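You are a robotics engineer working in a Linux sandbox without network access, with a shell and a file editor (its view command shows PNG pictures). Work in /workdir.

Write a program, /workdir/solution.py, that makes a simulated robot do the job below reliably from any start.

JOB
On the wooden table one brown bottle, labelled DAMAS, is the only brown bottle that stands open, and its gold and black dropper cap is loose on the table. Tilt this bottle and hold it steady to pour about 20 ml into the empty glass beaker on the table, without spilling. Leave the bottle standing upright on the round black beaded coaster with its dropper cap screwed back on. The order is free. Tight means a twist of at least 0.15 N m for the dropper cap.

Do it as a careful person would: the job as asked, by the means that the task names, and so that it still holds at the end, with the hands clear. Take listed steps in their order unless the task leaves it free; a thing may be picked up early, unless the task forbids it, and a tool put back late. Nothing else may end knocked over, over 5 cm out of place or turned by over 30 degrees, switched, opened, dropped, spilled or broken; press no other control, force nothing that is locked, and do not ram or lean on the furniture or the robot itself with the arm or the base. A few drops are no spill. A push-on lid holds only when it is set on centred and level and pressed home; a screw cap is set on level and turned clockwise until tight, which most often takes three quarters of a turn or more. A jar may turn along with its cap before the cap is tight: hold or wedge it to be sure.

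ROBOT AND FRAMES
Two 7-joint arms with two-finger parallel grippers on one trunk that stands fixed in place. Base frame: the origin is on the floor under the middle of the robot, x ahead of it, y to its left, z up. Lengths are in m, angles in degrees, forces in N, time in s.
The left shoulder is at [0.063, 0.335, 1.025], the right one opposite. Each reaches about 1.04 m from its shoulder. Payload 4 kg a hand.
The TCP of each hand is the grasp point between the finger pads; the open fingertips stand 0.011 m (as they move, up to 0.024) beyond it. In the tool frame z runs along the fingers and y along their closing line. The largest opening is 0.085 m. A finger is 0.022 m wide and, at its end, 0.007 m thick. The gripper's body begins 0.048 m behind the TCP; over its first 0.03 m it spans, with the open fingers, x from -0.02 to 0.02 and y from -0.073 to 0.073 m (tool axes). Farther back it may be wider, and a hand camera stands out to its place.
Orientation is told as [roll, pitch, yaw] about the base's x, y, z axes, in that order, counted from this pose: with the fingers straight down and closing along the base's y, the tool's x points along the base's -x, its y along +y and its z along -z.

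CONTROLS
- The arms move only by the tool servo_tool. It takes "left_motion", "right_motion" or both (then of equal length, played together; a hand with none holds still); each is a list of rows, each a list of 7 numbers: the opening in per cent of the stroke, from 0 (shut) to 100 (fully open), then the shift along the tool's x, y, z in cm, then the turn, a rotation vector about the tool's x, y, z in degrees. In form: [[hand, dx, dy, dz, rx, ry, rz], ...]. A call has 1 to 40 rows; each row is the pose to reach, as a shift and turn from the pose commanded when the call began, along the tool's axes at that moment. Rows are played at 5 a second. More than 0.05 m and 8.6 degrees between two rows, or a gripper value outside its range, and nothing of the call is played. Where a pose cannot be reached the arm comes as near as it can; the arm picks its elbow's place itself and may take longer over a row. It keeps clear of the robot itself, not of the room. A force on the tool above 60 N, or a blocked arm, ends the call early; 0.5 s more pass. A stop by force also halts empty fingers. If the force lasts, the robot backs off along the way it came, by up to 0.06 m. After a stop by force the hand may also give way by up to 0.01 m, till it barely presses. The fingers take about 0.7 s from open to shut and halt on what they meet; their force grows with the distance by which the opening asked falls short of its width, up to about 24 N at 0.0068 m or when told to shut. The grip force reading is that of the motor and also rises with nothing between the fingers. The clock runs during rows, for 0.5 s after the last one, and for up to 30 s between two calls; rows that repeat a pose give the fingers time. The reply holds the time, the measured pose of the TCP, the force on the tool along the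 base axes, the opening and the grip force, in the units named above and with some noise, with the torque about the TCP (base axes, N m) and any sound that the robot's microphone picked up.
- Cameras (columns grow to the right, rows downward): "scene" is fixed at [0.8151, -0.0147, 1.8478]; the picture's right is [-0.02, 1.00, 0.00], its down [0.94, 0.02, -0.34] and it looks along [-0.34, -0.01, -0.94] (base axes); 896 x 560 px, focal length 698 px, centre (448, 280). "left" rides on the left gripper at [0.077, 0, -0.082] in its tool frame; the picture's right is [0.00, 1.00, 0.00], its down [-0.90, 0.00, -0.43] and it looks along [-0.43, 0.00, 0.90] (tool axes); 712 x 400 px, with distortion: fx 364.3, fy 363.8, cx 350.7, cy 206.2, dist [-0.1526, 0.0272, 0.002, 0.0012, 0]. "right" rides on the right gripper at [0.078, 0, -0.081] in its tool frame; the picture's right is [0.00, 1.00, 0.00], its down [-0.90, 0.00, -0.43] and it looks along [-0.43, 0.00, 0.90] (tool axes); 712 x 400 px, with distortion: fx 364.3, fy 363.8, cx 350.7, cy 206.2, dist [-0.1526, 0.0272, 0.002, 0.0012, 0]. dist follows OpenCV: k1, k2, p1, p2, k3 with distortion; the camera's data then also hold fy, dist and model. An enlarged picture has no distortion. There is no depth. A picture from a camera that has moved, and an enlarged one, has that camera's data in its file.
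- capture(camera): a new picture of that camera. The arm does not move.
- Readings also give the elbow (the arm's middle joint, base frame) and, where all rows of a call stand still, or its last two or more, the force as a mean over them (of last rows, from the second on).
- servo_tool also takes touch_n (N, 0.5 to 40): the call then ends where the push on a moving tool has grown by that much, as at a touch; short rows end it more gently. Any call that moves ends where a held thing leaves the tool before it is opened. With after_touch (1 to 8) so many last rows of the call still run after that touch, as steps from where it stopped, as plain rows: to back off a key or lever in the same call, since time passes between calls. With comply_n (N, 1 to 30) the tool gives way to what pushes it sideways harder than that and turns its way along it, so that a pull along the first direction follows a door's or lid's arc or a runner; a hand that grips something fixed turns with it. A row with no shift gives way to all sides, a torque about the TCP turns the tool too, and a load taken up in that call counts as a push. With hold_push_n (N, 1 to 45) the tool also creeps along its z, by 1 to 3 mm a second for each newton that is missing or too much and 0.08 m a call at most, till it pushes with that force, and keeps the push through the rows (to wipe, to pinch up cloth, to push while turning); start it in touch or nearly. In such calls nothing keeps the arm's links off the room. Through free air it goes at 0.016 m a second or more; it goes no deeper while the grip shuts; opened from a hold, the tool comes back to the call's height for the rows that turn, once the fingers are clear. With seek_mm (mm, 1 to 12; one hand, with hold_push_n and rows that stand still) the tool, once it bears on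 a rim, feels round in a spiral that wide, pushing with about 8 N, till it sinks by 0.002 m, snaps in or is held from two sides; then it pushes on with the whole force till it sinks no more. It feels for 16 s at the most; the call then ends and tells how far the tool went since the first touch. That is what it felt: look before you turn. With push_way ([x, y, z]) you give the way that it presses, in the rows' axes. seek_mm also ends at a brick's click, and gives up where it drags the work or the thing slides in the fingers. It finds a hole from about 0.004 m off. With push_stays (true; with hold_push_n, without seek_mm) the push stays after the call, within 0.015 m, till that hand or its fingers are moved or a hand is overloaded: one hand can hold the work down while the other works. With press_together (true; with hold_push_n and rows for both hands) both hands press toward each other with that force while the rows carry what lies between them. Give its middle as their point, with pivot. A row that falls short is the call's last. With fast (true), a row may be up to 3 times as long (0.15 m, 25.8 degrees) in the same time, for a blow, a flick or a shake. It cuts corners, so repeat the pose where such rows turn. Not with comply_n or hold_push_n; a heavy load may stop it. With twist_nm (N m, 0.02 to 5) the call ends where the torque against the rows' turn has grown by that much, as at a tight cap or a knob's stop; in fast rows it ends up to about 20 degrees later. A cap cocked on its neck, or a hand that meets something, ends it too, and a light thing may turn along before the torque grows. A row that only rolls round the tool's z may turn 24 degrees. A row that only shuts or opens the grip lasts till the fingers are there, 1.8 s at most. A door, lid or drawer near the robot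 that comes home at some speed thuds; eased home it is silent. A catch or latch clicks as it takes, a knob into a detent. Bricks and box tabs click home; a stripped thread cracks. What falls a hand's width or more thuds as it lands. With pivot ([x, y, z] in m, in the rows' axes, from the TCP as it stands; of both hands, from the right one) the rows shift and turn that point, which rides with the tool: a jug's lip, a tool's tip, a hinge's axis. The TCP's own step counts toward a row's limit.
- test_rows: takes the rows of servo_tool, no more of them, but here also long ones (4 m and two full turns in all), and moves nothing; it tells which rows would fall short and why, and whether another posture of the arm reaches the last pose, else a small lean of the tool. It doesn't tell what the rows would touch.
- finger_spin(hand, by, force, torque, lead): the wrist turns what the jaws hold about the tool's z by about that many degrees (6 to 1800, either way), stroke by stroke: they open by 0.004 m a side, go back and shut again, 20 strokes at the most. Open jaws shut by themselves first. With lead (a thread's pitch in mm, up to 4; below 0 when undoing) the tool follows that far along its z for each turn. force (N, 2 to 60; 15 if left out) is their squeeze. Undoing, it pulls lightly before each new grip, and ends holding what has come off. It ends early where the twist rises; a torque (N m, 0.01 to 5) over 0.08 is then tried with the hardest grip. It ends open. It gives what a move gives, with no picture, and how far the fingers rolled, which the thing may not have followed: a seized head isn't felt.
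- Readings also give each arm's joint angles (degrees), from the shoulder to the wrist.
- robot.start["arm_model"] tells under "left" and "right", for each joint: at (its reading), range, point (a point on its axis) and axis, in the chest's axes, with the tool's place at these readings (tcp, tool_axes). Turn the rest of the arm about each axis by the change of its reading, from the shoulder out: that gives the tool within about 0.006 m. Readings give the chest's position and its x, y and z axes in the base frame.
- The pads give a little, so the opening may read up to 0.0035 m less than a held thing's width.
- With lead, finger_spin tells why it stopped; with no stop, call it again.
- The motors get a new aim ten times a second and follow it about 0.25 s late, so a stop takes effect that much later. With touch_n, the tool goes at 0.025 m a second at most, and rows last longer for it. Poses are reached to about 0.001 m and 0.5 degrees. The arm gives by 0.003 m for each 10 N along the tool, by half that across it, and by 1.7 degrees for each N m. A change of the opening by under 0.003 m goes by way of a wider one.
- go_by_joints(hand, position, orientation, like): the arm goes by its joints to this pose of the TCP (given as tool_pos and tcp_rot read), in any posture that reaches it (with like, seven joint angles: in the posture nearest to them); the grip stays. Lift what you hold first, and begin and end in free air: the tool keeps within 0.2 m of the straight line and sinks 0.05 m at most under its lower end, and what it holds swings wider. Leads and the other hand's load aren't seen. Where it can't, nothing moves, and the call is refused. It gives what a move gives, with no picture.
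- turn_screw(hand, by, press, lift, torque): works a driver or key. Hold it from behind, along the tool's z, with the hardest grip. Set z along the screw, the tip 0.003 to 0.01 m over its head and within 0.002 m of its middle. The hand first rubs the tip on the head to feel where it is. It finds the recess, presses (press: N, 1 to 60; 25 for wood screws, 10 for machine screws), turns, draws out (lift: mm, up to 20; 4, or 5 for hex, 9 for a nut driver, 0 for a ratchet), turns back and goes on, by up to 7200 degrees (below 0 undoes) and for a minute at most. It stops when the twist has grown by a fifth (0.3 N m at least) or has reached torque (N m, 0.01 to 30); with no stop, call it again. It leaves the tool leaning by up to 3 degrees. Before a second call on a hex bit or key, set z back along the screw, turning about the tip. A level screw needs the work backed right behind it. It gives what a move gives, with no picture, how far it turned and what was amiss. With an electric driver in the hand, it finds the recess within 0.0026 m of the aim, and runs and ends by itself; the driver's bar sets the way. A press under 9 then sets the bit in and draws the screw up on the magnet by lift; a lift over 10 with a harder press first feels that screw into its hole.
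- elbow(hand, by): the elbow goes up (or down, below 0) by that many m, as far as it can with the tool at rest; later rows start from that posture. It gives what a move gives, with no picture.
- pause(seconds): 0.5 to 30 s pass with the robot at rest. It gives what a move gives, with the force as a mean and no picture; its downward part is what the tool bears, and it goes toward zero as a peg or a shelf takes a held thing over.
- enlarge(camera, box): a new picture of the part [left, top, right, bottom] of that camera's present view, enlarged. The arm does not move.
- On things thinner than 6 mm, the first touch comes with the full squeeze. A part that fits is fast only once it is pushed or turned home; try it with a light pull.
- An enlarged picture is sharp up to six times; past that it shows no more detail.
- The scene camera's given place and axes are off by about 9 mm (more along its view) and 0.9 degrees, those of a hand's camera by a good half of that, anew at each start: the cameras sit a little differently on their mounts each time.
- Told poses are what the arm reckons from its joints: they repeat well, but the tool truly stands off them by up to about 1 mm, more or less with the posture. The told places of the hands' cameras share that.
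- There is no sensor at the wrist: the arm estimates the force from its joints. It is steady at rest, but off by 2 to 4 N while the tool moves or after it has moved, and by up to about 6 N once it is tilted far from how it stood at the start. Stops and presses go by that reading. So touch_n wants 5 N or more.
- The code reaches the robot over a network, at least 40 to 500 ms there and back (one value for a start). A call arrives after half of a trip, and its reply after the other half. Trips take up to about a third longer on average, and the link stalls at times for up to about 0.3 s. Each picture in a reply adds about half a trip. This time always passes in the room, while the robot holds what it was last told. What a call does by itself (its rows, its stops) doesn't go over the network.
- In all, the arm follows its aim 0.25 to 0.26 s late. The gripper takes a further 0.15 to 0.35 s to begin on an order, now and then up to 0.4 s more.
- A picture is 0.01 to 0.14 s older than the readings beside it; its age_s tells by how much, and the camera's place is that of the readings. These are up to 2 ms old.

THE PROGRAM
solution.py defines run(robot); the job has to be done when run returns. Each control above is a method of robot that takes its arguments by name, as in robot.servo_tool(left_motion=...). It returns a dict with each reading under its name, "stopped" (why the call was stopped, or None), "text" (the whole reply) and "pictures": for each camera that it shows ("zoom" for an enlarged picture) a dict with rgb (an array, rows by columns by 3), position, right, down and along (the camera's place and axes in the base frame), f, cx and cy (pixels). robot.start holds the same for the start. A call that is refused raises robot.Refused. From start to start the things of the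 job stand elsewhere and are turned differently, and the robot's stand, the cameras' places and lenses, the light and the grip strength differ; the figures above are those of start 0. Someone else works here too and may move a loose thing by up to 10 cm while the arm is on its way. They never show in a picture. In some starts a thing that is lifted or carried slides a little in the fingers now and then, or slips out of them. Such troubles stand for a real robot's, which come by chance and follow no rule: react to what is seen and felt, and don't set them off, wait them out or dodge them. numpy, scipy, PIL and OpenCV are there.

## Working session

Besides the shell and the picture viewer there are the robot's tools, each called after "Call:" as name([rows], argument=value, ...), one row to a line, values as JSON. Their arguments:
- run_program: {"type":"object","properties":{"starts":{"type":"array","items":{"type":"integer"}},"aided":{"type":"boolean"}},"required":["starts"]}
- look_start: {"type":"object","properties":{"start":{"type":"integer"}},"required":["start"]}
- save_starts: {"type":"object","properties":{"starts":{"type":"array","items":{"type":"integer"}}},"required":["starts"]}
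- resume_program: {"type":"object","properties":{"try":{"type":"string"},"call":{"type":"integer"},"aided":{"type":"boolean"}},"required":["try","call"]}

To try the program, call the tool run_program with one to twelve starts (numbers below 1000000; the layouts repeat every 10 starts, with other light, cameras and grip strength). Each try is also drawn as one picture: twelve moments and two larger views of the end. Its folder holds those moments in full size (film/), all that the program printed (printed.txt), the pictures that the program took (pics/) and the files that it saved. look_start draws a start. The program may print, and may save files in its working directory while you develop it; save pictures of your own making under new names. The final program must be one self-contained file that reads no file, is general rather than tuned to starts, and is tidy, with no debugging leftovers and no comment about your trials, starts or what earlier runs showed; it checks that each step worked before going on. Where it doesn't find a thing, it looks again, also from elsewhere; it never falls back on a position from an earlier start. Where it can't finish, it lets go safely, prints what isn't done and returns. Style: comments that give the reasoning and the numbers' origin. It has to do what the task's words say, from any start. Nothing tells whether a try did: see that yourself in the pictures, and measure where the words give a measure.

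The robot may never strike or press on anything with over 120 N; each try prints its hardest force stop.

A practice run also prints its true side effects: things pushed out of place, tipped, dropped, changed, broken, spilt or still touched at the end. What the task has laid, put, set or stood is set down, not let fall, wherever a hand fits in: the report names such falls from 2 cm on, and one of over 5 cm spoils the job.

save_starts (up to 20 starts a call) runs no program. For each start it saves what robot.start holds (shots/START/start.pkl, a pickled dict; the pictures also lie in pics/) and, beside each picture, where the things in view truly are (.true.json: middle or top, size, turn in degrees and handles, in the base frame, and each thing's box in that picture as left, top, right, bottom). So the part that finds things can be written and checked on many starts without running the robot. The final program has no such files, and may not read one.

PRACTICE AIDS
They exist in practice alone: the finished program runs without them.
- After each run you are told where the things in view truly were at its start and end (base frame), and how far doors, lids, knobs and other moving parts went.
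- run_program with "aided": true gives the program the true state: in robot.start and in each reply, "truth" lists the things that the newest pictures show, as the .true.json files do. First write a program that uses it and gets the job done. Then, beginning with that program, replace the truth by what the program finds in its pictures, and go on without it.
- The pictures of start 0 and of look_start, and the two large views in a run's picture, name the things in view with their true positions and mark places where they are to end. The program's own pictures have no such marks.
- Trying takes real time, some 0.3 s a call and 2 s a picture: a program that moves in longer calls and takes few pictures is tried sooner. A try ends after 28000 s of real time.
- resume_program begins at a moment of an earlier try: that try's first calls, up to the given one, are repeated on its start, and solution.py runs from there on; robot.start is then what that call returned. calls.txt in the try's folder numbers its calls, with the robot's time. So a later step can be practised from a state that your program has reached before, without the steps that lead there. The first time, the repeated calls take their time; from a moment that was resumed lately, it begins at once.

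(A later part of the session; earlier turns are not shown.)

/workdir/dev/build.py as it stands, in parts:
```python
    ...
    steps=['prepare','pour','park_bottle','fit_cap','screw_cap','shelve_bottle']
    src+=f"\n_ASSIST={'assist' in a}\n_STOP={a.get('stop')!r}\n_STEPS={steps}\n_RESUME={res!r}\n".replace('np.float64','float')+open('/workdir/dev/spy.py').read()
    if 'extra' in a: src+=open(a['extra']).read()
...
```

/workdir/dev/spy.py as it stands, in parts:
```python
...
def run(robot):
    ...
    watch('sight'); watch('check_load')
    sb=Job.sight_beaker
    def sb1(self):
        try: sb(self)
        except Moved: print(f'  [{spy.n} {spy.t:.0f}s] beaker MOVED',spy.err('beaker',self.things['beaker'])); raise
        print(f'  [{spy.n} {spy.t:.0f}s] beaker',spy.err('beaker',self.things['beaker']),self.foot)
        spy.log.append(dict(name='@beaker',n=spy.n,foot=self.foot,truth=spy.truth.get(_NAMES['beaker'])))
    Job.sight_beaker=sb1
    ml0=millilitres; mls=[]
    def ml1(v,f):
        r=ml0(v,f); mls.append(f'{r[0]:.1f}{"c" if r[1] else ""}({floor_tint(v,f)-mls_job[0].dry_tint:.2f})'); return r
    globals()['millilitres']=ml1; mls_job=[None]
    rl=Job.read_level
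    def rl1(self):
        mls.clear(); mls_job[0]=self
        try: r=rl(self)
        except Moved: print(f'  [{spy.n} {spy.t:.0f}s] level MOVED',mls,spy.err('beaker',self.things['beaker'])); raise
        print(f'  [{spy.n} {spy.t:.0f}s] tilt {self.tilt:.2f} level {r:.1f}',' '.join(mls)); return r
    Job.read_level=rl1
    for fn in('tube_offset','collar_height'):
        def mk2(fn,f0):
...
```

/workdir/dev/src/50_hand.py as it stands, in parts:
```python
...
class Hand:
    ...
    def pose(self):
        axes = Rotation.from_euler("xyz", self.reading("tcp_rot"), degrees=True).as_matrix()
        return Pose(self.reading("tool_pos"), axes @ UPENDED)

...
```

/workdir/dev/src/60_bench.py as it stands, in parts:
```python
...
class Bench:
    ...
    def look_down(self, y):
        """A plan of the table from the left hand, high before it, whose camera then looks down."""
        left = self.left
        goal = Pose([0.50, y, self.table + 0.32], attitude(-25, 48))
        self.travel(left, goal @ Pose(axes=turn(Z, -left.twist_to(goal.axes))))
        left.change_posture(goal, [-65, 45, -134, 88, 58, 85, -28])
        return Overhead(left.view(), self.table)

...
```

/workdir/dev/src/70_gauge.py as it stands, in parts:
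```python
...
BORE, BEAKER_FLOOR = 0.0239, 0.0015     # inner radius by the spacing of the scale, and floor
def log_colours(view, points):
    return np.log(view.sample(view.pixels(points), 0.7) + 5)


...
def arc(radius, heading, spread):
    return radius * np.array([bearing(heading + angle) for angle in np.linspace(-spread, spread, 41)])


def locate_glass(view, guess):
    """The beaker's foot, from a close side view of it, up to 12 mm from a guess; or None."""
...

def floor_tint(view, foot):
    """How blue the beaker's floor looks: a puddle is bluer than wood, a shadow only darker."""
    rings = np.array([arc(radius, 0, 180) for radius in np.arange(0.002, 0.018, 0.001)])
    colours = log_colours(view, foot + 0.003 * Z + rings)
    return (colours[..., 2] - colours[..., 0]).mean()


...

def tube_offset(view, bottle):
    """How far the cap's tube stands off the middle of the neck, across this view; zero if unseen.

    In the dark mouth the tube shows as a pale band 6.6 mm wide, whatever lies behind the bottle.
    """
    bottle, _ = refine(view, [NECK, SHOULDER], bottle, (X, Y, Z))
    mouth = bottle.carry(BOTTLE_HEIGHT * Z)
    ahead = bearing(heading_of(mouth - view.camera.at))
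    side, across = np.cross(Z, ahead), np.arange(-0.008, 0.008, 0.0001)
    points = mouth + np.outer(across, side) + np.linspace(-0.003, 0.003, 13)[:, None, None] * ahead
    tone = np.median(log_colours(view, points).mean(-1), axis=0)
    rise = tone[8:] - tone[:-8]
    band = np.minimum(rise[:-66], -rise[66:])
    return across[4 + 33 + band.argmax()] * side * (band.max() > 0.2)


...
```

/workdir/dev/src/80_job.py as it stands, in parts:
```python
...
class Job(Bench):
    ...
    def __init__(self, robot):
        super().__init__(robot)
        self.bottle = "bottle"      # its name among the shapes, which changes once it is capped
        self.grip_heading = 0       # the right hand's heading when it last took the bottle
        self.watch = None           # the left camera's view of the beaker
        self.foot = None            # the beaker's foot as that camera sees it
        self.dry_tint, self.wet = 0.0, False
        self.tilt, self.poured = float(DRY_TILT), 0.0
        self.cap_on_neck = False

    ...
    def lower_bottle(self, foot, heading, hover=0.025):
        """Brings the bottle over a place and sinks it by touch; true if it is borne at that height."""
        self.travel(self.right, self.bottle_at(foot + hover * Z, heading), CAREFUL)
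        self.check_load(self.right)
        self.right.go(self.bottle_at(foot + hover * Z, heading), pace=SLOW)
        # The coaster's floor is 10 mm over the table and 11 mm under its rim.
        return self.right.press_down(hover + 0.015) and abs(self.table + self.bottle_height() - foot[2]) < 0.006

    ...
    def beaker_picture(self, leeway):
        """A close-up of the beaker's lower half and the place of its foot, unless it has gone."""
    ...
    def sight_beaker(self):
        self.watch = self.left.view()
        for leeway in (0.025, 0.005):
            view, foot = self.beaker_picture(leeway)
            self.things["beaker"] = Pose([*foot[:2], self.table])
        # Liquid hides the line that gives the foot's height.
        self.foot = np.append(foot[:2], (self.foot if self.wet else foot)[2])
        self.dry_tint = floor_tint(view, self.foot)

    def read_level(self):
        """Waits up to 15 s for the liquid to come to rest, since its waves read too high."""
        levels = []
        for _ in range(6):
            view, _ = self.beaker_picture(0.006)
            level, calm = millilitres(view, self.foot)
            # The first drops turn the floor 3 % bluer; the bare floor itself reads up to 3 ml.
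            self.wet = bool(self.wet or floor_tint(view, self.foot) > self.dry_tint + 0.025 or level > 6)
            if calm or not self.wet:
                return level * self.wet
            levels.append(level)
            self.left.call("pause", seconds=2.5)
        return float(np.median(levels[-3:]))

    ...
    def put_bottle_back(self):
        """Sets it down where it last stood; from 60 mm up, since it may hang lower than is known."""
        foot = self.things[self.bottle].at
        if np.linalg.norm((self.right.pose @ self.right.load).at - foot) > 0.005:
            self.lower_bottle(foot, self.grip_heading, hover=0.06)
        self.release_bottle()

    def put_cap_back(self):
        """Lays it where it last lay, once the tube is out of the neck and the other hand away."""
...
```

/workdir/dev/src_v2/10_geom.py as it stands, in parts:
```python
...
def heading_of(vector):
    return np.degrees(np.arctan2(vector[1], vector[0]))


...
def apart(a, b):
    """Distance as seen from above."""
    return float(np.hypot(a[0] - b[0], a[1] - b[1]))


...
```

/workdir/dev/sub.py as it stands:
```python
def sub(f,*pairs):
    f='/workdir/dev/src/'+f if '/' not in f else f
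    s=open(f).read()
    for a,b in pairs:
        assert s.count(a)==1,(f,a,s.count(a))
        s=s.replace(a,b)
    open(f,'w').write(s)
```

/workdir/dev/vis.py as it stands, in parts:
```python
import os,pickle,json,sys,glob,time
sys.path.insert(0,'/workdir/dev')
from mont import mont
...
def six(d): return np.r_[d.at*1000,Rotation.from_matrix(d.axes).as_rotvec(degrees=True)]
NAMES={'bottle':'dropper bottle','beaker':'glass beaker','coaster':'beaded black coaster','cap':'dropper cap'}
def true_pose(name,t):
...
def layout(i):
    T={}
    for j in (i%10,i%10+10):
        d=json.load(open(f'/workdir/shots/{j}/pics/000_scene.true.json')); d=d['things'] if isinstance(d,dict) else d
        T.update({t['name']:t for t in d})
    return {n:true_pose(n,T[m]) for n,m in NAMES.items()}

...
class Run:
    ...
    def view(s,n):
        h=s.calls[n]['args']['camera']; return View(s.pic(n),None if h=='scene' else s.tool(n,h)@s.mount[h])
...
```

```bash
cd /workdir/dev; python3 - <<'E'
import sys; sys.path.insert(0,'/workdir/dev')
from sub import sub
s=open('/workdir/dev/src/70_gauge.py').read()
i=s.index('def floor_tint'); j=s.index('def tube_offset')
s=s[:i]+'''class Level:
    """Reads the beaker's contents in close side views, against a view of it while it was empty."""

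    HEIGHTS = np.arange(0.002, 0.028, 0.0001)

    def __init__(self):
        self.foot, self.wet = None, False
        self.dry_tint, self.background = 0.0, 0.0

    def aim(self, view, foot):
        if self.wet:
            # Liquid hides the line that gives the foot's height, so that height stays as it was.
            self.background *= apart(foot, self.foot) < 0.005
            self.foot = np.append(foot[:2], self.foot[2])
        else:
            self.foot = foot
            self.dry_tint = self.floor_tint(view)
            # Edges of things behind the glass are discounted; the floor's own stands for no liquid.
            self.background = np.maximum(self.edges(view), 0) * (self.HEIGHTS > 0.0045)

    def floor_tint(self, view):
        """How blue the beaker's floor looks: a puddle is bluer than wood, a shadow only darker."""
        rings = np.array([arc(radius, 0, 180) for radius in np.arange(0.002, 0.018, 0.001)])
        colours = log_colours(view, self.foot + 0.003 * Z + rings)
        return (colours[..., 2] - colours[..., 0]).mean()

    def edges(self, view):
        """How much each height looks like the near and the far edge of a surface.

        The near edge is dark above and light below, the far edge bluer below than above. The
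        clips keep the printed scale and drops on the wall from outvoting a whole arc.
        """
        facing, lifts = heading_of(view.camera.at - self.foot), self.HEIGHTS[:, None, None] * Z
        front, back = (log_colours(view, self.foot + arc(BORE, heading, 50) + lifts)
                       for heading in (facing, facing + 180))
        grey, blue = front.mean(-1), cv2.blur(back[..., 2] - back[..., 0], (1, 13))
        return np.array([np.pad(np.clip(grey[:-6] - grey[6:], -0.3, 0.3).mean(axis=1), 3),
                         np.pad(np.clip(blue[:-20] - blue[20:], -0.15, 0.15).mean(axis=1), 10, mode="edge")])

    def read(self, view):
        """Millilitres, and whether they are at rest; only then is the near edge crisp."""
        near, far = self.edges(view) - self.background
        best = np.where(far > 0.025, near + 1.5 * far, 0).argmax()
        calm = min(near[best], 2 * far[best]) > 0.15
        millilitres = 1e6 * np.pi * BORE ** 2 * (self.HEIGHTS[best] - BEAKER_FLOOR)
        # The first drops turn the floor 3 % bluer; the bare floor itself reads up to 3 ml.
        self.wet = self.wet or self.floor_tint(view) > self.dry_tint + 0.025 or (calm and millilitres > 5)
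        return (float(millilitres), calm) if self.wet else (0.0, True)


'''+s[j:]
open('/workdir/dev/src/70_gauge.py','w').write(s)
sub('80_job.py',
('''        self.foot = None            # the beaker's foot as that camera sees it
        self.dry_tint, self.wet = 0.0, False
''','''        self.level = Level()
'''),
('''        # Liquid hides the line that gives the foot's height.
        self.foot = np.append(foot[:2], (self.foot if self.wet else foot)[2])
        self.dry_tint = floor_tint(view, self.foot)
''','''        self.level.aim(view, foot)
'''),
('''            view, _ = self.beaker_picture(0.006)
            level, calm = millilitres(view, self.foot)
            # The first drops turn the floor 3 % bluer; the bare floor itself reads up to 3 ml.
            self.wet = bool(self.wet or floor_tint(view, self.foot) > self.dry_tint + 0.025 or level > 6)
            if calm or not self.wet:
                return level * self.wet
''','''            level, calm = self.level.read(self.beaker_picture(0.006)[0])
            if calm:
                return level
'''),
('''> 0.005:
            self.lower_bottle(foot, self.grip_heading, hover=0.06)
''','''> 0.005:
            if np.linalg.norm(self.left.pose.at - foot) < 0.3:
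                self.look_down(0.28)
            self.lower_bottle(foot, self.grip_heading, hover=0.06)
'''))
sub('/workdir/dev/spy.py',
("self.things['beaker']),self.foot)","self.things['beaker']),self.level.foot)"),
("foot=self.foot,","foot=self.level.foot,"),
("""    ml0=millilitres; mls=[]
    def ml1(v,f):
        r=ml0(v,f); mls.append(f'{r[0]:.1f}{"c" if r[1] else ""}({floor_tint(v,f)-mls_job[0].dry_tint:.2f})'); return r
    globals()['millilitres']=ml1; mls_job=[None]
""","""    ml0=Level.read; mls=[]
    def ml1(L,v):
        r=ml0(L,v); near,far=L.edges(v)-L.background; b=np.where(far>0.025,near+1.5*far,0).argmax()
        mls.append(f'{r[0]:.1f}{"c" if r[1] else ""}({L.floor_tint(v)-L.dry_tint:.2f} {near[b]:.2f} {far[b]:.2f})'); return r
    Level.read=ml1
"""),("mls.clear(); mls_job[0]=self","mls.clear()"))
E
cat > /tmp/w/g.py <<'E'
exec(open('/workdir/dev/vis.py').read())
for s in (10,14,15,16,17,18,19,23):
  r=Run(f'013_start{s}'); foot=[e for e in r.events if e['name']=='@beaker'][-1]['foot']; n0=[e for e in r.events if e['name']=='@beaker'][0]['n']
  n1=[e for e in r.events if e['name']=='@step' and e['step']=='park_bottle'][0]['n']
  ns=[n for n,e in r.calls.items() if e['name']=='enlarge' and n0<=n<n1]
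  L=Level(); v=r.view(ns[0]); L.aim(v,locate_glass(v,foot)); out=[]
  for n in ns[1:]:
    a,c=L.read(r.view(n)); out.append(f'{a:.1f}{"c" if c else ""}')
  print(s,L.background.max(1),' '.join(out))
E
sed -i "s/^NAMES={'bottle'/NAMES={'capped bottle':'dropper bottle','bottle'/" vis.py; sed -i "s/for n,m in NAMES.items()}/for n,m in NAMES.items() if n[:4]!='capp'}/" vis.py; python3 /tmp/w/g.py; cd ..; python3 dev/build.py
```

```text
10 [0.0344 0.0265] 0.0c 0.0c 0.0c 0.0c 0.0c 0.0c 0.0c 0.0c 0.0c 0.0c 0.0c 0.0c 3.4 8.4 10.6 10.4 15.8 17.2 17.6 17.9c 23.9 26.7 24.9c 25.3c 25.3c
14 [0.0625 0.0203] 0.0c 0.0c 0.0c 0.0c 0.0c 0.0c 0.0c 0.0c 0.0c 0.0c 0.0c 0.0c 3.6 8.4 12.4 13.1 14.9 19.0 19.0 21.5 18.8c
15 [0.0301 0.0288] 0.0c 0.0c 0.0c 0.0c 0.0c 0.0c 0.0c 0.0c 1.6 1.8 1.8 1.6 1.8 7.7 6.5c 7.0c 14.5 14.5 17.9 20.8 18.3c
16 [0.0586 0.0196] 0.0c 0.0c 0.0c 0.0c 0.0c 0.0c 0.0c 0.0c 0.0c 0.0c 0.0c 0.0c 10.8 9.9 9.5 9.5 14.4 16.9 16.5 16.0c 21.2 24.4 25.5 23.7c 23.7c
17 [0.0703 0.0202] 0.0c 0.0c 0.0c 0.0c 0.0c 0.0c 0.0c 0.0c 3.8 4.1 3.8 3.8 5.4 13.5 14.0 13.3c 17.6 19.9 19.9 19.7c 26.0 29.6 31.4 28.9c 28.9c
18 [0.0304 0.0192] 0.0c 0.0c 0.0c 0.0c 0.0c 0.0c 0.0c 0.0c 2.5 2.5 2.5 2.5 2.9 12.2 12.4 13.1 16.7 18.7 17.0c 17.4c 24.0 26.4 27.5 28.2 25.7c
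19 [0.0665 0.0178] 0.0c 0.0c 0.0c 0.0c 0.0c 0.0c 0.0c 0.0c 2.9 3.1 3.1 3.1 9.7 9.7 12.6 13.8 18.8 19.0c 17.9c 18.3c 23.0c 25.3 26.2 26.9 25.1c
23 [0.061  0.0217] 0.0c 0.0c 0.0c 0.0c 0.0c 0.0c 0.0c 0.0c 2.5 2.5 2.3 2.5 2.9 8.3 9.5 8.3c 15.6 18.7 18.7 17.6c 22.3 25.5 26.4 27.1 25.3c
1449 lines
```

Call:
run_program(starts=[20,21,22,24,25,26,27,28,29,31,32,33], aided=true)

```text
start 20: the program ran to its end; ended at 287 s after 153 calls; force stops 0; side effects: none; picture: runs/014_start20/film.png
truly, at the start (base frame, m): dropper bottle middle [0.77, 0.05, 1.003], turned -90.0 degrees; glass beaker middle [0.679, -0.158, 0.977], turned -172.0 degrees; beaded black coaster middle [0.601, -0.026, 0.951], turned 81.0 degrees; dropper cap middle [0.677, 0.11, 0.955], turned -90.0 degrees
truly, at the end (base frame, m): dropper bottle middle [0.601, -0.023, 1.01], turned -77.0 degrees; glass beaker middle [0.679, -0.158, 0.977], turned -172.0 degrees; beaded black coaster middle [0.601, -0.026, 0.951], turned 81.0 degrees; dropper cap middle [0.601, -0.023, 1.031], turned 42.0 degrees; short plastic pipette middle [0.833, -0.244, 0.945], turned 16.0 degrees; long glass funnel middle [0.915, -0.151, 1.043], turned -90.0 degrees; small glass funnel middle [0.925, -0.089, 0.985], turned -90.0 degrees; short plastic pipette middle [0.876, -0.247, 0.945], turned 6.0 degrees
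64
  [110 179s] sight right bottle True err [-0.1 -0.6  1.7] sup [[0.89, 0.71, 0.58], [0.89, 0.71, 0.58], [0.89, 0.71, 0.58]] at [0.5959 0.2464 0.9412]  cpu 0.10
  [112 180s] sight right bottle True err [-0.3 -1.1  1.7] sup [[0.73, 0.72, 0.43], [0.73, 0.72, 0.43], [0.73, 0.72, 0.43]] at [0.5957 0.2459 0.9412]  cpu 0.16
  [115 185s] check_load right bottle True err [ 0.1 -1.4  1.7] sup [[0.63, 0.71, 0.43], [0.63, 0.7, 0.43], [0.64, 0.7, 0.46]] at [0.5961 0.2456 0.9412] lean 0.0/0 cpu 0.52
  [116 185s] check_load left cap True err [ 2.3 -1.2 -0.3] sup [[0.54, 0.31, 0.84, 0.81], [0.52, 0.31, 0.81, 0.81], [0.62, 0.24, 0.81, 0.81]] at [0.5239 0.2972 1.1885] lean 0.8/0 cpu 0.33
  [118 185s] sight left bottle True err [0.  0.9 1.7] sup [[0.52, 0.83, 0.54], [0.54, 0.83, 0.54], [0.54, 0.83, 0.54]] at [0.596  0.2479 0.9412]  cpu 0.12
  [122 193s] tube_offset [-1.3  0.9  0. ] [-1.  2. 54.]
  [123 193s] tube_offset [ 0.5  0.8 -0. ] [-1.  2. 54.]
  [125 195s] tube_offset [-0.5  0.3  0. ] [-1.  1. 53.]
  [126 195s] tube_offset [-0. -0.  0.] [-1.  1. 53.]
   stop 127 stopped in row 18 (left hand): the force on the tool changed 
== screw_cap after call 129, t=202, wall=775
   stop 132 the twist at the wrist rose to the torque asked for 360.0
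  [135 254s] collar_height 120.0 [ 0.  0. 21.]
== shelve_bottle after call 135, t=254, wall=881
  [139 266s] note {'coaster': array([ 4. ,  3. , -0.1]), 'beaker': array([-3. ,  2. , -0.1])}
  [141 268s] check_load right capped bottle True err [-0.2 -1.6  1.4] sup [[0.65, 0.41, 0.41, 0.45, 0.29], [0.65, 0.4, 0.41, 0.46, 0.31], [0.53, 0.25, 0.23, 0.43, 0.31]] at [0.5958 0.2454 0.9819] lean 0.0/0 cpu 0.62
  [143 272s] sight left coaster True err [-0.3  1.9 -0.1] sup [[0.41], [0.41], [0.41]] at [ 0.6007 -0.0241  0.9404]  cpu 0.05
  [145 274s] check_load right capped bottle True err [-0.1 -0.9  1. ] sup [[0.6, 0.43, 0.3, 0.33, 0.15], [0.6, 0.43, 0.3, 0.35, 0.16], [0.7, 0.23, 0.48, 0.52, 0.05]] at [ 0.6012 -0.0237  0.9755] lean 0.3/0 cpu 0.65
   stop 147 stopped in row 18 (right hand): the force on the tool change 
  [151 285s] sight right capped bottle True err [-0.6 -1.4  1.8] sup [[0.72, 0.42, 0.75, 0.63, 0.27], [0.72, 0.42, 0.75, 0.63, 0.26], [0.72, 0.42, 0.75, 0.63, 0.26]] at [ 0.6004 -0.0244  0.9483]  cpu 0.20
  [153 287s] sight left coaster True err [-1.4  0.7 -0.1] sup [[0.41], [0.41], [0.41]] at [ 0.5996 -0.0253  0.9404]  cpu 0.07
Done: the bottle stands capped on the coaster.
== end after call 153, t=287, wall=959, began 19:48:06

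start 21: the program ran to its end; ended at 344 s after 164 calls; force stops 0; side effects: none; picture: runs/014_start21/film.png
truly, at the start (base frame, m): dropper bottle middle [0.667, 0.172, 1.003], turned -86.0 degrees; glass beaker middle [0.81, -0.1, 0.977], turned -90.0 degrees; beaded black coaster middle [0.602, -0.055, 0.951], turned 91.0 degrees; dropper cap middle [0.677, 0.11, 0.955], turned -90.0 degrees
truly, at the end (base frame, m): dropper bottle middle [0.602, -0.053, 1.01], turned -63.0 degrees; glass beaker middle [0.81, -0.1, 0.977], turned -90.0 degrees; beaded black coaster middle [0.602, -0.055, 0.951], turned 91.0 degrees; dropper cap middle [0.602, -0.053, 1.031], turned 44.0 degrees; short plastic pipette middle [0.833, -0.244, 0.945], turned 16.0 degrees; long glass funnel middle [0.915, -0.151, 1.043], turned -90.0 degrees; short plastic pipette middle [0.876, -0.247, 0.945], turned 6.0 degrees; small glass funnel middle [0.925, -0.089, 0.985], turned -90.0 degrees
cpu 0.72
  [121 224s] sight right bottle True err [-1.  -0.6  1.7] sup [[0.73, 0.7, 0.65], [0.73, 0.7, 0.65], [0.73, 0.7, 0.65]] at [0.598  0.2474 0.9412]  cpu 0.09
  [123 226s] sight right bottle True err [-0.8 -1.   1.7] sup [[0.61, 0.72, 0.61], [0.61, 0.72, 0.61], [0.61, 0.72, 0.61]] at [0.5982 0.247  0.9412]  cpu 0.13
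  [126 232s] check_load right bottle True err [-0.5 -0.2  0.7] sup [[0.65, 0.67, 0.44], [0.66, 0.67, 0.44], [0.63, 0.67, 0.45]] at [0.5985 0.2468 0.9412] lean 0.0/0 cpu 0.42
  [127 232s] check_load left cap True err [ 1.5 -1.2 -0.3] sup [[0.7, 0.4, 0.76, 0.65], [0.68, 0.4, 0.76, 0.65], [0.71, 0.4, 0.77, 0.64]] at [0.5244 0.2987 1.1895] lean 0.3/1 cpu 0.33
  [129 232s] sight left bottle True err [-0.4  0.3  0.7] sup [[0.49, 0.79, 0.53], [0.49, 0.79, 0.53], [0.49, 0.79, 0.53]] at [0.5986 0.2473 0.9412]  cpu 0.12
  [133 242s] tube_offset [-1.8  1.3  0. ] [-2.  1. 53.]
  [134 242s] tube_offset [-0. -0.  0.] [-2.  1. 53.]
  [136 244s] tube_offset [ 0.1 -0.1 -0. ] [-1.  0. 53.]
  [137 244s] tube_offset [-0.3 -0.4  0. ] [-1.  0. 53.]
   stop 138 stopped in row 18 (left hand): the force on the tool changed 
== screw_cap after call 140, t=252, wall=896
   stop 143 the twist at the wrist rose to the torque asked for 360.0
  [146 307s] collar_height 120.3 [ 0.  0. 21.]
== shelve_bottle after call 146, t=307, wall=1016
  [150 319s] note {'coaster': array([6. , 3. , 0.4]), 'beaker': array([-3. ,  2. ,  0.4])}
  [152 322s] check_load right capped bottle True err [0.5 0.5 1.5] sup [[0.69, 0.35, 0.63, 0.48, 0.16], [0.69, 0.35, 0.63, 0.48, 0.16], [0.69, 0.36, 0.65, 0.47, 0.14]] at [0.5985 0.2475 0.981 ] lean 0.0/0 cpu 0.67
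  [154 327s] sight left coaster True err [-0.6  2.4  0.4] sup [[0.38], [0.39], [0.39]] at [ 0.6014 -0.0526  0.9409]  cpu 0.07
  [156 329s] check_load right capped bottle True err [0.1 0.4 1.6] sup [[0.75, 0.42, 0.5, 0.41, 0.11], [0.75, 0.42, 0.5, 0.41, 0.11], [0.75, 0.34, 0.52, 0.38, 0.07]] at [ 0.6009 -0.0529  0.9761] lean 0.3/0 cpu 0.68
   stop 158 stopped in row 17 (right hand): the force on the tool change 
  [162 341s] sight right capped bottle True err [-1.4 -0.7  1.6] sup [[0.74, 0.6, 0.75, 0.57, 0.31], [0.74, 0.57, 0.75, 0.57, 0.31], [0.74, 0.59, 0.75, 0.57, 0.31]] at [ 0.6006 -0.0537  0.9481]  cpu 0.18
  [164 344s] sight left coaster True err [-0.8  1.5  0.4] sup [[0.46], [0.46], [0.46]] at [ 0.6012 -0.0535  0.9409]  cpu 0.06
Done: the bottle stands capped on the coaster.
== end after call 164, t=344, wall=1092, began 19:49:22

start 22: the program ran to its end; ended at 366 s after 170 calls; force stops 0; side effects: none; picture: runs/014_start22/film.png
truly, at the start (base frame, m): dropper bottle middle [0.77, 0.1, 1.003], turned -90.0 degrees; glass beaker middle [0.81, -0.05, 0.977], turned -90.0 degrees; beaded black coaster middle [0.602, -0.007, 0.951], turned 6.0 degrees; dropper cap middle [0.677, 0.16, 0.955], turned -90.0 degrees
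truly, at the end (base frame, m): dropper bottle middle [0.602, -0.006, 1.01], turned -73.0 degrees; glass beaker middle [0.81, -0.05, 0.977], turned -90.0 degrees; beaded black coaster middle [0.602, -0.007, 0.951], turned 6.0 degrees; dropper cap middle [0.602, -0.006, 1.031], turned 42.0 degrees; short plastic pipette middle [0.833, -0.194, 0.945], turned 16.0 degrees; long glass funnel middle [0.915, -0.101, 1.043], turned -90.0 degrees; short plastic pipette middle [0.876, -0.197, 0.945], turned 6.0 degrees; small glass funnel middle [0.925, -0.039, 0.985], turned -90.0 degrees
u 0.63
  [127 245s] sight right bottle True err [-0.  -2.1  1.1] sup [[0.67, 0.74, 0.61], [0.67, 0.74, 0.61], [0.67, 0.74, 0.61]] at [0.6    0.2779 0.9406]  cpu 0.10
  [129 247s] sight right bottle True err [-0.4 -1.4  1.1] sup [[0.57, 0.7, 0.5], [0.6, 0.7, 0.5], [0.6, 0.7, 0.5]] at [0.5996 0.2786 0.9406]  cpu 0.14
  [132 253s] check_load right bottle True err [ 0.1 -1.7  0.1] sup [[0.58, 0.69, 0.51], [0.58, 0.69, 0.51], [0.58, 0.69, 0.54]] at [0.6001 0.2783 0.9406] lean 0.0/0 cpu 0.50
  [133 253s] check_load left cap True err [ 1.8 -1.3  0.3] sup [[0.45, 0.25, 0.73, 0.74], [0.45, 0.25, 0.72, 0.74], [0.67, 0.3, 0.81, 0.76]] at [0.5272 0.3302 1.1881] lean 1.2/0 cpu 0.31
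  [135 253s] sight left bottle True err [ 0.9 -0.3  0.1] sup [[0.53, 0.83, 0.46], [0.53, 0.83, 0.46], [0.56, 0.83, 0.46]] at [0.6009 0.2797 0.9406]  cpu 0.11
  [139 263s] tube_offset [-1.2  0.8  0. ] [-1.  0. 52.]
  [140 263s] tube_offset [-0.2 -0.3  0. ] [-1.  0. 52.]
  [142 266s] tube_offset [ 0. -0. -0.] [ 0.  0. 52.]
  [143 266s] tube_offset [-0.1 -0.1  0. ] [ 0.  0. 52.]
   stop 144 stopped in row 18 (left hand): the force on the tool changed 
== screw_cap after call 146, t=274, wall=909
   stop 149 the twist at the wrist rose to the torque asked for 360.0
  [152 328s] collar_height 120.5 [ 0.  0. 21.]
== shelve_bottle after call 152, t=328, wall=1029
  [156 340s] note {'coaster': array([ 6. ,  2. , -0.1]), 'beaker': array([-1. ,  1. , -0.1])}
  [158 344s] check_load right capped bottle True err [ 0.2 -0.6  0.7] sup [[0.69, 0.53, 0.63, 0.56, 0.13], [0.69, 0.51, 0.61, 0.56, 0.13], [0.25, 0.26, 0.34, 0.52, 0.54]] at [0.6001 0.2783 0.9812] lean 0.1/0 cpu 0.71
  [160 349s] sight left coaster True err [-0.6  0.7 -0.1] sup [[0.32], [0.33], [0.32]] at [ 0.6014 -0.0063  0.9404]  cpu 0.05
  [162 351s] check_load right capped bottle True err [ 0.  -1.2  0.8] sup [[0.69, 0.4, 0.41, 0.53, 0.07], [0.69, 0.4, 0.41, 0.53, 0.07], [0.73, 0.38, 0.48, 0.56, 0.03]] at [ 0.6009 -0.0059  0.9753] lean 0.3/0 cpu 0.70
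   stop 164 stopped in row 17 (right hand): the force on the tool change 
  [168 363s] sight right capped bottle True err [-0.9 -1.1  1.1] sup [[0.72, 0.5, 0.7, 0.59, 0.33], [0.72, 0.5, 0.7, 0.59, 0.33], [0.72, 0.5, 0.7, 0.59, 0.33]] at [ 0.6011 -0.0071  0.9476]  cpu 0.18
  [170 366s] sight left coaster True err [-0.3  0.8 -0.1] sup [[0.36], [0.36], [0.37]] at [ 0.6017 -0.0062  0.9404]  cpu 0.05
Done: the bottle stands capped on the coaster.
== end after call 170, t=366, wall=1105, began 19:49:19

start 24: the program ran to its end; ended at 476 s after 249 calls; force stops 0; side effects: none; picture: runs/014_start24/film.png
truly, at the start (base frame, m): dropper bottle middle [0.676, 0.074, 1.003], turned -27.0 degrees; glass beaker middle [0.86, -0.05, 0.977], turned -90.0 degrees; beaded black coaster middle [0.683, -0.062, 0.951], turned -72.0 degrees; dropper cap middle [0.727, 0.16, 0.955], turned -90.0 degrees
truly, at the end (base frame, m): dropper bottle middle [0.65, 0.297, 1.003], turned -12.0 degrees; glass beaker middle [0.86, -0.05, 0.977], turned -90.0 degrees; beaded black coaster middle [0.683, -0.062, 0.951], turned -72.0 degrees; dropper cap middle [0.65, 0.297, 1.027], turned 34.0 degrees; long plastic pipette middle [0.825, 0.346, 0.947], turned -177.0 degrees; short plastic pipette middle [0.85, 0.281, 0.945], turned 178.0 degrees; small glass funnel middle [0.906, 0.216, 0.985], turned -90.0 degrees; long glass funnel middle [0.975, 0.213, 1.045], turned -90.0 degrees
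 [0.5, 0.75, 0.52]] at [0.6519 0.2948 0.9403]  cpu 0.13
  [190 358s] tube_offset [ 0. -0. -0.] [-2.  2. 56.]
  [191 358s] tube_offset [ 0.4  0.5 -0. ] [-2.  2. 56.]
   stop 192 stopped in row 14 (left hand): the force on the tool changed 
  [195 369s] check_load left cap True err [ 5.1 -3.8 -2.5] sup [[0.26, 0.57, 0.39, 0.51], [0.21, 0.17, 0.7, 0.46], [0.26, 0.14, 0.65, 0.6]] at [0.5755 0.3481 1.1882] lean 4.9/6 cpu 0.37
Trying again, as the cap has slipped in the left hand.
   stop 205 stopped in row 3 (left hand): the force on the tool changed  
== fit_cap after call 208, t=402, wall=1249
  [211 406s] sight left cap True err [-0.3 -0.3  0.3] sup [[0.79, 0.71, 0.39, 0.61], [0.75, 0.71, 0.39, 0.61], [0.75, 0.71, 0.39, 0.6]] at [0.6829 0.1558 0.9533]  cpu 0.63
  [213 409s] sight left cap True err [-0.5 -0.6  0.3] sup [[0.77, 0.89, 0.29, 0.43], [0.77, 0.89, 0.29, 0.43], [0.16, 0.06, 0.25, 0.03]] at [0.6828 0.1555 0.9533]  cpu 0.81
  [218 417s] check_load left cap True err [-0.2 -0.  -7.7] sup [[0.27, 0.14, 0.72, 0.65], [0.57, 0.0, 0.6, 0.64], [0.45, 0.29, 0.71, 0.61]] at [0.6821 0.156  0.9772] lean 87.1/88 cpu 0.34
  [225 433s] sight right bottle True err [ 0.4 -0.8 -0.5] sup [[0.91, 0.73, 0.65], [0.91, 0.73, 0.65], [0.91, 0.73, 0.65]] at [0.6504 0.2952 0.939 ]  cpu 0.11
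  [227 436s] sight right bottle True err [ 0.3 -1.4 -0.5] sup [[0.59, 0.69, 0.66], [0.59, 0.69, 0.66], [0.59, 0.69, 0.66]] at [0.6503 0.2946 0.939 ]  cpu 0.17
  [230 442s] check_load right bottle True err [-0.1 -1.1 -0.5] sup [[0.69, 0.66, 0.39], [0.69, 0.66, 0.39], [0.69, 0.66, 0.38]] at [0.6499 0.2949 0.939 ] lean 0.0/0 cpu 0.51
  [231 442s] check_load left cap True err [ 3.8 -2.8  1.3] sup [[0.62, 0.59, 0.52, 0.48], [0.6, 0.59, 0.54, 0.49], [0.29, 0.12, 0.72, 0.47]] at [0.5773 0.3469 1.1901] lean 0.8/2 cpu 0.35
  [233 442s] sight left bottle True err [ 1.5 -1.2 -0.5] sup [[0.49, 0.73, 0.43], [0.49, 0.73, 0.43], [0.49, 0.73, 0.43]] at [0.6515 0.2948 0.939 ]  cpu 0.12
  [237 453s] tube_offset [-2.4  1.8  0. ] [-2.  1. 51.]
  [238 453s] tube_offset [-0.1 -0.1  0. ] [-2.  1. 51.]
  [240 455s] tube_offset [-0.5  0.4  0. ] [ 0.  0. 51.]
  [241 455s] tube_offset [-0.1 -0.1  0. ] [ 0.  0. 51.]
   stop 242 stopped in row 17 (left hand): the force on the tool changed 
== screw_cap after call 244, t=464, wall=1389
Not done: screwing it tight, standing the bottle on the coaster. The reason: the left hand can't get to [0.652 0.295 1.077] (None).
== end after call 249, t=476, wall=1419, began 19:49:20

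start 25: the program ran to its end; ended at 361 s after 158 calls; force stops 0; side effects: none; picture: runs/014_start25/film.png
truly, at the start (base frame, m): dropper bottle middle [0.638, 0.15, 1.003], turned -19.0 degrees; glass beaker middle [0.647, -0.253, 0.977], turned -175.0 degrees; beaded black coaster middle [0.682, -0.127, 0.951], turned -90.0 degrees; dropper cap middle [0.677, 0.06, 0.955], turned -90.0 degrees
truly, at the end (base frame, m): dropper bottle middle [0.681, -0.125, 1.01], turned -13.0 degrees; glass beaker middle [0.647, -0.253, 0.977], turned -175.0 degrees; beaded black coaster middle [0.682, -0.127, 0.951], turned -90.0 degrees; dropper cap middle [0.681, -0.125, 1.031], turned -2.0 degrees; short plastic pipette middle [0.833, -0.294, 0.945], turned 16.0 degrees; long glass funnel middle [0.915, -0.201, 1.043], turned -90.0 degrees; small glass funnel middle [0.925, -0.139, 0.985], turned -90.0 degrees; short plastic pipette middle [0.876, -0.297, 0.945], turned 6.0 degrees; small glass funnel middle [0.856, 0.116, 0.985], turned -90.0 degrees; short plastic pipette middle [0.8, 0.181, 0.945], turned 178.0 degrees
0.78
  [115 233s] sight right bottle True err [0.5 0.6 0.6] sup [[0.93, 0.65, 0.67], [0.93, 0.65, 0.67], [0.93, 0.65, 0.67]] at [0.6005 0.2506 0.9401]  cpu 0.10
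  [117 236s] sight right bottle True err [0.1 0.4 0.6] sup [[0.86, 0.64, 0.68], [0.86, 0.64, 0.68], [0.86, 0.64, 0.68]] at [0.6001 0.2504 0.9401]  cpu 0.14
  [120 242s] check_load right bottle True err [-0.   0.4  0.6] sup [[0.73, 0.65, 0.47], [0.73, 0.65, 0.47], [0.73, 0.63, 0.5]] at [0.6    0.2504 0.9401] lean 0.0/0 cpu 0.43
  [121 242s] check_load left cap True err [ 0.8 -1.5  0. ] sup [[0.55, 0.28, 0.79, 0.79], [0.55, 0.28, 0.77, 0.79], [0.77, 0.29, 0.76, 0.78]] at [0.5274 0.3008 1.1878] lean 0.8/0 cpu 0.32
  [123 242s] sight left bottle True err [ 0.4 -0.4  0.6] sup [[0.49, 0.65, 0.45], [0.49, 0.65, 0.45], [0.49, 0.65, 0.45]] at [0.6004 0.2496 0.9401]  cpu 0.12
  [127 253s] tube_offset [-0.8  0.6  0. ] [-1.  1. 53.]
  [128 253s] tube_offset [-0.1 -0.2  0. ] [-1.  1. 54.]
  [130 256s] tube_offset [-0.1  0.1  0. ] [ 0.  1. 53.]
  [131 256s] tube_offset [ 0.2  0.3 -0. ] [ 0.  1. 54.]
   stop 132 stopped in row 18 (left hand): the force on the tool changed 
== screw_cap after call 134, t=264, wall=844
   stop 137 the twist at the wrist rose to the torque asked for 367.0
  [140 319s] collar_height 120.5 [ 0.  0. 21.]
== shelve_bottle after call 140, t=319, wall=966
  [144 332s] note {'coaster': array([-1. ,  3. , -0.4]), 'beaker': array([-3. ,  3. , -0.4])}
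  [146 335s] check_load right capped bottle True err [0.5 0.1 0.5] sup [[0.61, 0.34, 0.58, 0.27, 0.19], [0.61, 0.34, 0.58, 0.27, 0.19], [0.67, 0.45, 0.65, 0.49, 0.15]] at [0.6007 0.25   0.98  ] lean 0.3/0 cpu 0.66
  [148 341s] sight left coaster True err [-0.9  1.6 -0.4] sup [[0.38], [0.4], [0.39]] at [ 0.6811 -0.1254  0.9401]  cpu 0.06
  [150 344s] check_load right capped bottle True err [ 0.3 -0.3  0.5] sup [[0.46, 0.26, 0.49, 0.3, 0.18], [0.46, 0.27, 0.51, 0.3, 0.19], [0.49, 0.27, 0.55, 0.39, 0.2]] at [ 0.6814 -0.1255  0.975 ] lean 0.2/0 cpu 0.69
   stop 152 stopped in row 18 (right hand): the force on the tool change 
  [156 357s] sight right capped bottle True err [ 0.5 -0.1  0.8] sup [[0.64, 0.61, 0.6, 0.24, 0.44], [0.64, 0.61, 0.6, 0.24, 0.44], [0.64, 0.61, 0.6, 0.24, 0.44]] at [ 0.6815 -0.1251  0.9473]  cpu 0.19
  [158 360s] sight left coaster True err [-1.8  2.2 -0.4] sup [[0.48], [0.48], [0.48]] at [ 0.6802 -0.1248  0.9401]  cpu 0.07
Done: the bottle stands capped on the coaster.
== end after call 158, t=360, wall=1058, began 19:49:18

start 26: the program ran to its end; ended at 130 s after 56 calls; force stops 0; side effects: none; picture: runs/014_start26/film.png
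truly, at the start (base frame, m): dropper bottle middle [0.634, 0.081, 1.003], turned -47.0 degrees; glass beaker middle [0.81, -0.05, 0.977], turned -90.0 degrees; beaded black coaster middle [0.602, -0.064, 0.951], turned 2.0 degrees; dropper cap middle [0.677, 0.16, 0.955], turned -90.0 degrees
truly, at the end (base frame, m): dropper bottle middle [0.637, 0.075, 1.003], turned -68.0 degrees; glass beaker middle [0.81, -0.05, 0.977], turned -90.0 degrees; beaded black coaster middle [0.602, -0.064, 0.951], turned 2.0 degrees; dropper cap middle [0.677, 0.16, 0.955], turned -90.0 degrees; small glass funnel middle [0.856, 0.216, 0.985], turned -90.0 degrees; short plastic pipette middle [0.8, 0.281, 0.945], turned 178.0 degrees; small glass funnel middle [0.925, -0.039, 0.985], turned -90.0 degrees; long glass funnel middle [0.915, -0.101, 1.043], turned -90.0 degrees; short plastic pipette middle [0.833, -0.194, 0.945], turned 16.0 degrees; long glass funnel middle [0.925, 0.213, 1.045], turned -90.0 degrees; long plastic pipette middle [0.775, 0.346, 0.947], turned -177.0 degrees; short plastic pipette middle [0.876, -0.197, 0.945], turned 6.0 degrees
== prepare after call 0, t=0, wall=0
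  [1 0s] note {'bottle': array([-22. ,  -9. ,   0.5]), 'beaker': array([-24. , -13. ,  -0.5]), 'coaster': array([-26. , -10. ,  -0.5]), 'cap': array([-26.2,  -8. ,  -0.5])}
== pour after call 7, t=22, wall=35
  [10 25s] sight right bottle True err [-0.3  0.2  0.6] sup [[0.25, 0.11, 0.25], [0.92, 0.83, 0.6], [0.92, 0.83, 0.6]] at [0.6337 0.0812 0.9401]  cpu 0.12
  [12 28s] sight right bottle True err [-0.2  0.2  0.6] sup [[0.77, 0.78, 0.59], [0.77, 0.78, 0.59], [0.77, 0.78, 0.59]] at [0.6338 0.0812 0.9401]  cpu 0.16
  [15 33s] check_load right bottle True err [-0.1  0.1  0.6] sup [[0.54, 0.58, 0.42], [0.54, 0.58, 0.42], [0.54, 0.59, 0.41]] at [0.6339 0.0811 0.9401] lean 0.0/0 cpu 0.49
  [17 36s] check_load right bottle True err [-0.1 -0.1  0.8] sup [[0.56, 0.59, 0.43], [0.56, 0.59, 0.43], [0.57, 0.57, 0.43]] at [0.6339 0.0809 0.9803] lean 0.0/0 cpu 0.52
   stop 18 stopped in row 4 (right hand): the held thing left the tool; the commanded pose is now the measured one 
Trying again, as the bottle has slipped in the right hand.
  [28 62s] note {'bottle': array([-0.3,  1.2,  0.6])}
== pour after call 28, t=62, wall=135
  [31 67s] sight right bottle True err [-0.1  0.4  0.6] sup [[0.69, 0.82, 0.61], [0.67, 0.82, 0.61], [0.69, 0.82, 0.61]] at [0.6349 0.0754 0.9401]  cpu 0.11
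  [33 69s] sight right bottle True err [-0.7 -0.4  0.6] sup [[0.68, 0.73, 0.6], [0.68, 0.72, 0.6], [0.68, 0.72, 0.6]] at [0.6343 0.0746 0.9401]  cpu 0.16
  [36 75s] check_load right bottle True err [-2.  -0.6  0.6] sup [[0.38, 0.57, 0.4], [0.4, 0.52, 0.45], [0.53, 0.46, 0.24]] at [0.634  0.0754 0.9401] lean 0.0/0 cpu 0.58
  [38 78s] check_load right bottle True err [-2.4  0.   0.2] sup [[0.4, 0.57, 0.43], [0.49, 0.48, 0.18], [0.51, 0.47, 0.23]] at [0.6336 0.0751 0.9797] lean 0.0/0 cpu 0.57
Not done: pouring, standing the bottle down, setting the cap on, screwing it tight, standing the bottle on the coaster. The reason: the left hand can't get to [0.718 0.078 1.054] (None).
  [50 114s] check_load right bottle True err [-2.2 -0.7  0.4] sup [[0.41, 0.56, 0.42], [0.49, 0.43, 0.14], [0.48, 0.44, 0.26]] at [0.635  0.0742 0.9989] lean 0.2/0 cpu 0.62
   stop 53 stopped in row 12 (right hand): the force on the tool change 
== end after call 56, t=130, wall=284, began 19:48:06

start 27: the program ran to its end; ended at 362 s after 173 calls; force stops 0; side effects: none; picture: runs/014_start27/film.png
truly, at the start (base frame, m): dropper bottle middle [0.82, 0.05, 1.003], turned -90.0 degrees; glass beaker middle [0.86, -0.1, 0.977], turned -90.0 degrees; beaded black coaster middle [0.678, -0.088, 0.951], turned 8.0 degrees
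truly, at the end (base frame, m): dropper bottle middle [0.679, -0.087, 1.01], turned -72.0 degrees; glass beaker middle [0.86, -0.1, 0.977], turned -90.0 degrees; beaded black coaster middle [0.678, -0.088, 0.951], turned 8.0 degrees; dropper cap middle [0.679, -0.087, 1.031], turned 39.0 degrees; short plastic pipette middle [0.883, -0.244, 0.945], turned 16.0 degrees; short plastic pipette middle [0.926, -0.247, 0.945], turned 6.0 degrees; long glass funnel middle [0.965, -0.151, 1.043], turned -90.0 degrees; small glass funnel middle [0.975, -0.089, 0.985], turned -90.0 degrees
64], [0.87, 0.73, 0.64]] at [0.6396 0.2503 0.9395]  cpu 0.09
  [129 243s] sight right bottle True err [-2.5  0.4 -0. ] sup [[0.63, 0.68, 0.54], [0.62, 0.67, 0.54], [0.62, 0.67, 0.54]] at [0.6395 0.2494 0.9395]  cpu 0.15
  [132 249s] check_load right bottle True err [-2. -1. -1.] sup [[0.61, 0.67, 0.41], [0.61, 0.67, 0.38], [0.61, 0.68, 0.44]] at [0.64   0.249  0.9395] lean 0.0/0 cpu 0.48
  [133 249s] check_load left cap True err [ 0.2 -1.5 -0.5] sup [[0.38, 0.28, 0.66, 0.61], [0.38, 0.28, 0.68, 0.61], [0.58, 0.28, 0.61, 0.61]] at [0.5669 0.3018 1.1862] lean 0.7/0 cpu 0.32
  [135 249s] sight left bottle True err [ 0.7 -2.2 -1. ] sup [[0.5, 0.83, 0.49], [0.5, 0.83, 0.49], [0.5, 0.83, 0.49]] at [0.6427 0.2478 0.9395]  cpu 0.11
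  [139 259s] tube_offset [-0.6  0.4  0. ] [ 0.  1. 52.]
  [140 259s] tube_offset [-0.1 -0.2  0. ] [ 0.  1. 53.]
  [142 261s] tube_offset [-0.6  0.4  0. ] [ 0.  1. 53.]
  [143 261s] tube_offset [-0.1 -0.2  0. ] [ 0.  1. 53.]
  [145 264s] tube_offset [ 0.1 -0.1 -0. ] [ 1.  1. 53.]
  [146 264s] tube_offset [ 0.2  0.3 -0. ] [ 1.  1. 53.]
   stop 147 stopped in row 17 (left hand): the force on the tool changed 
== screw_cap after call 149, t=272, wall=945
   stop 152 the twist at the wrist rose to the torque asked for 375.0
  [155 324s] collar_height 120.3 [ 0.  0. 21.]
== shelve_bottle after call 155, t=324, wall=1139
  [159 337s] note {'coaster': array([-1. ,  3. , -1.5]), 'beaker': 'missing'}
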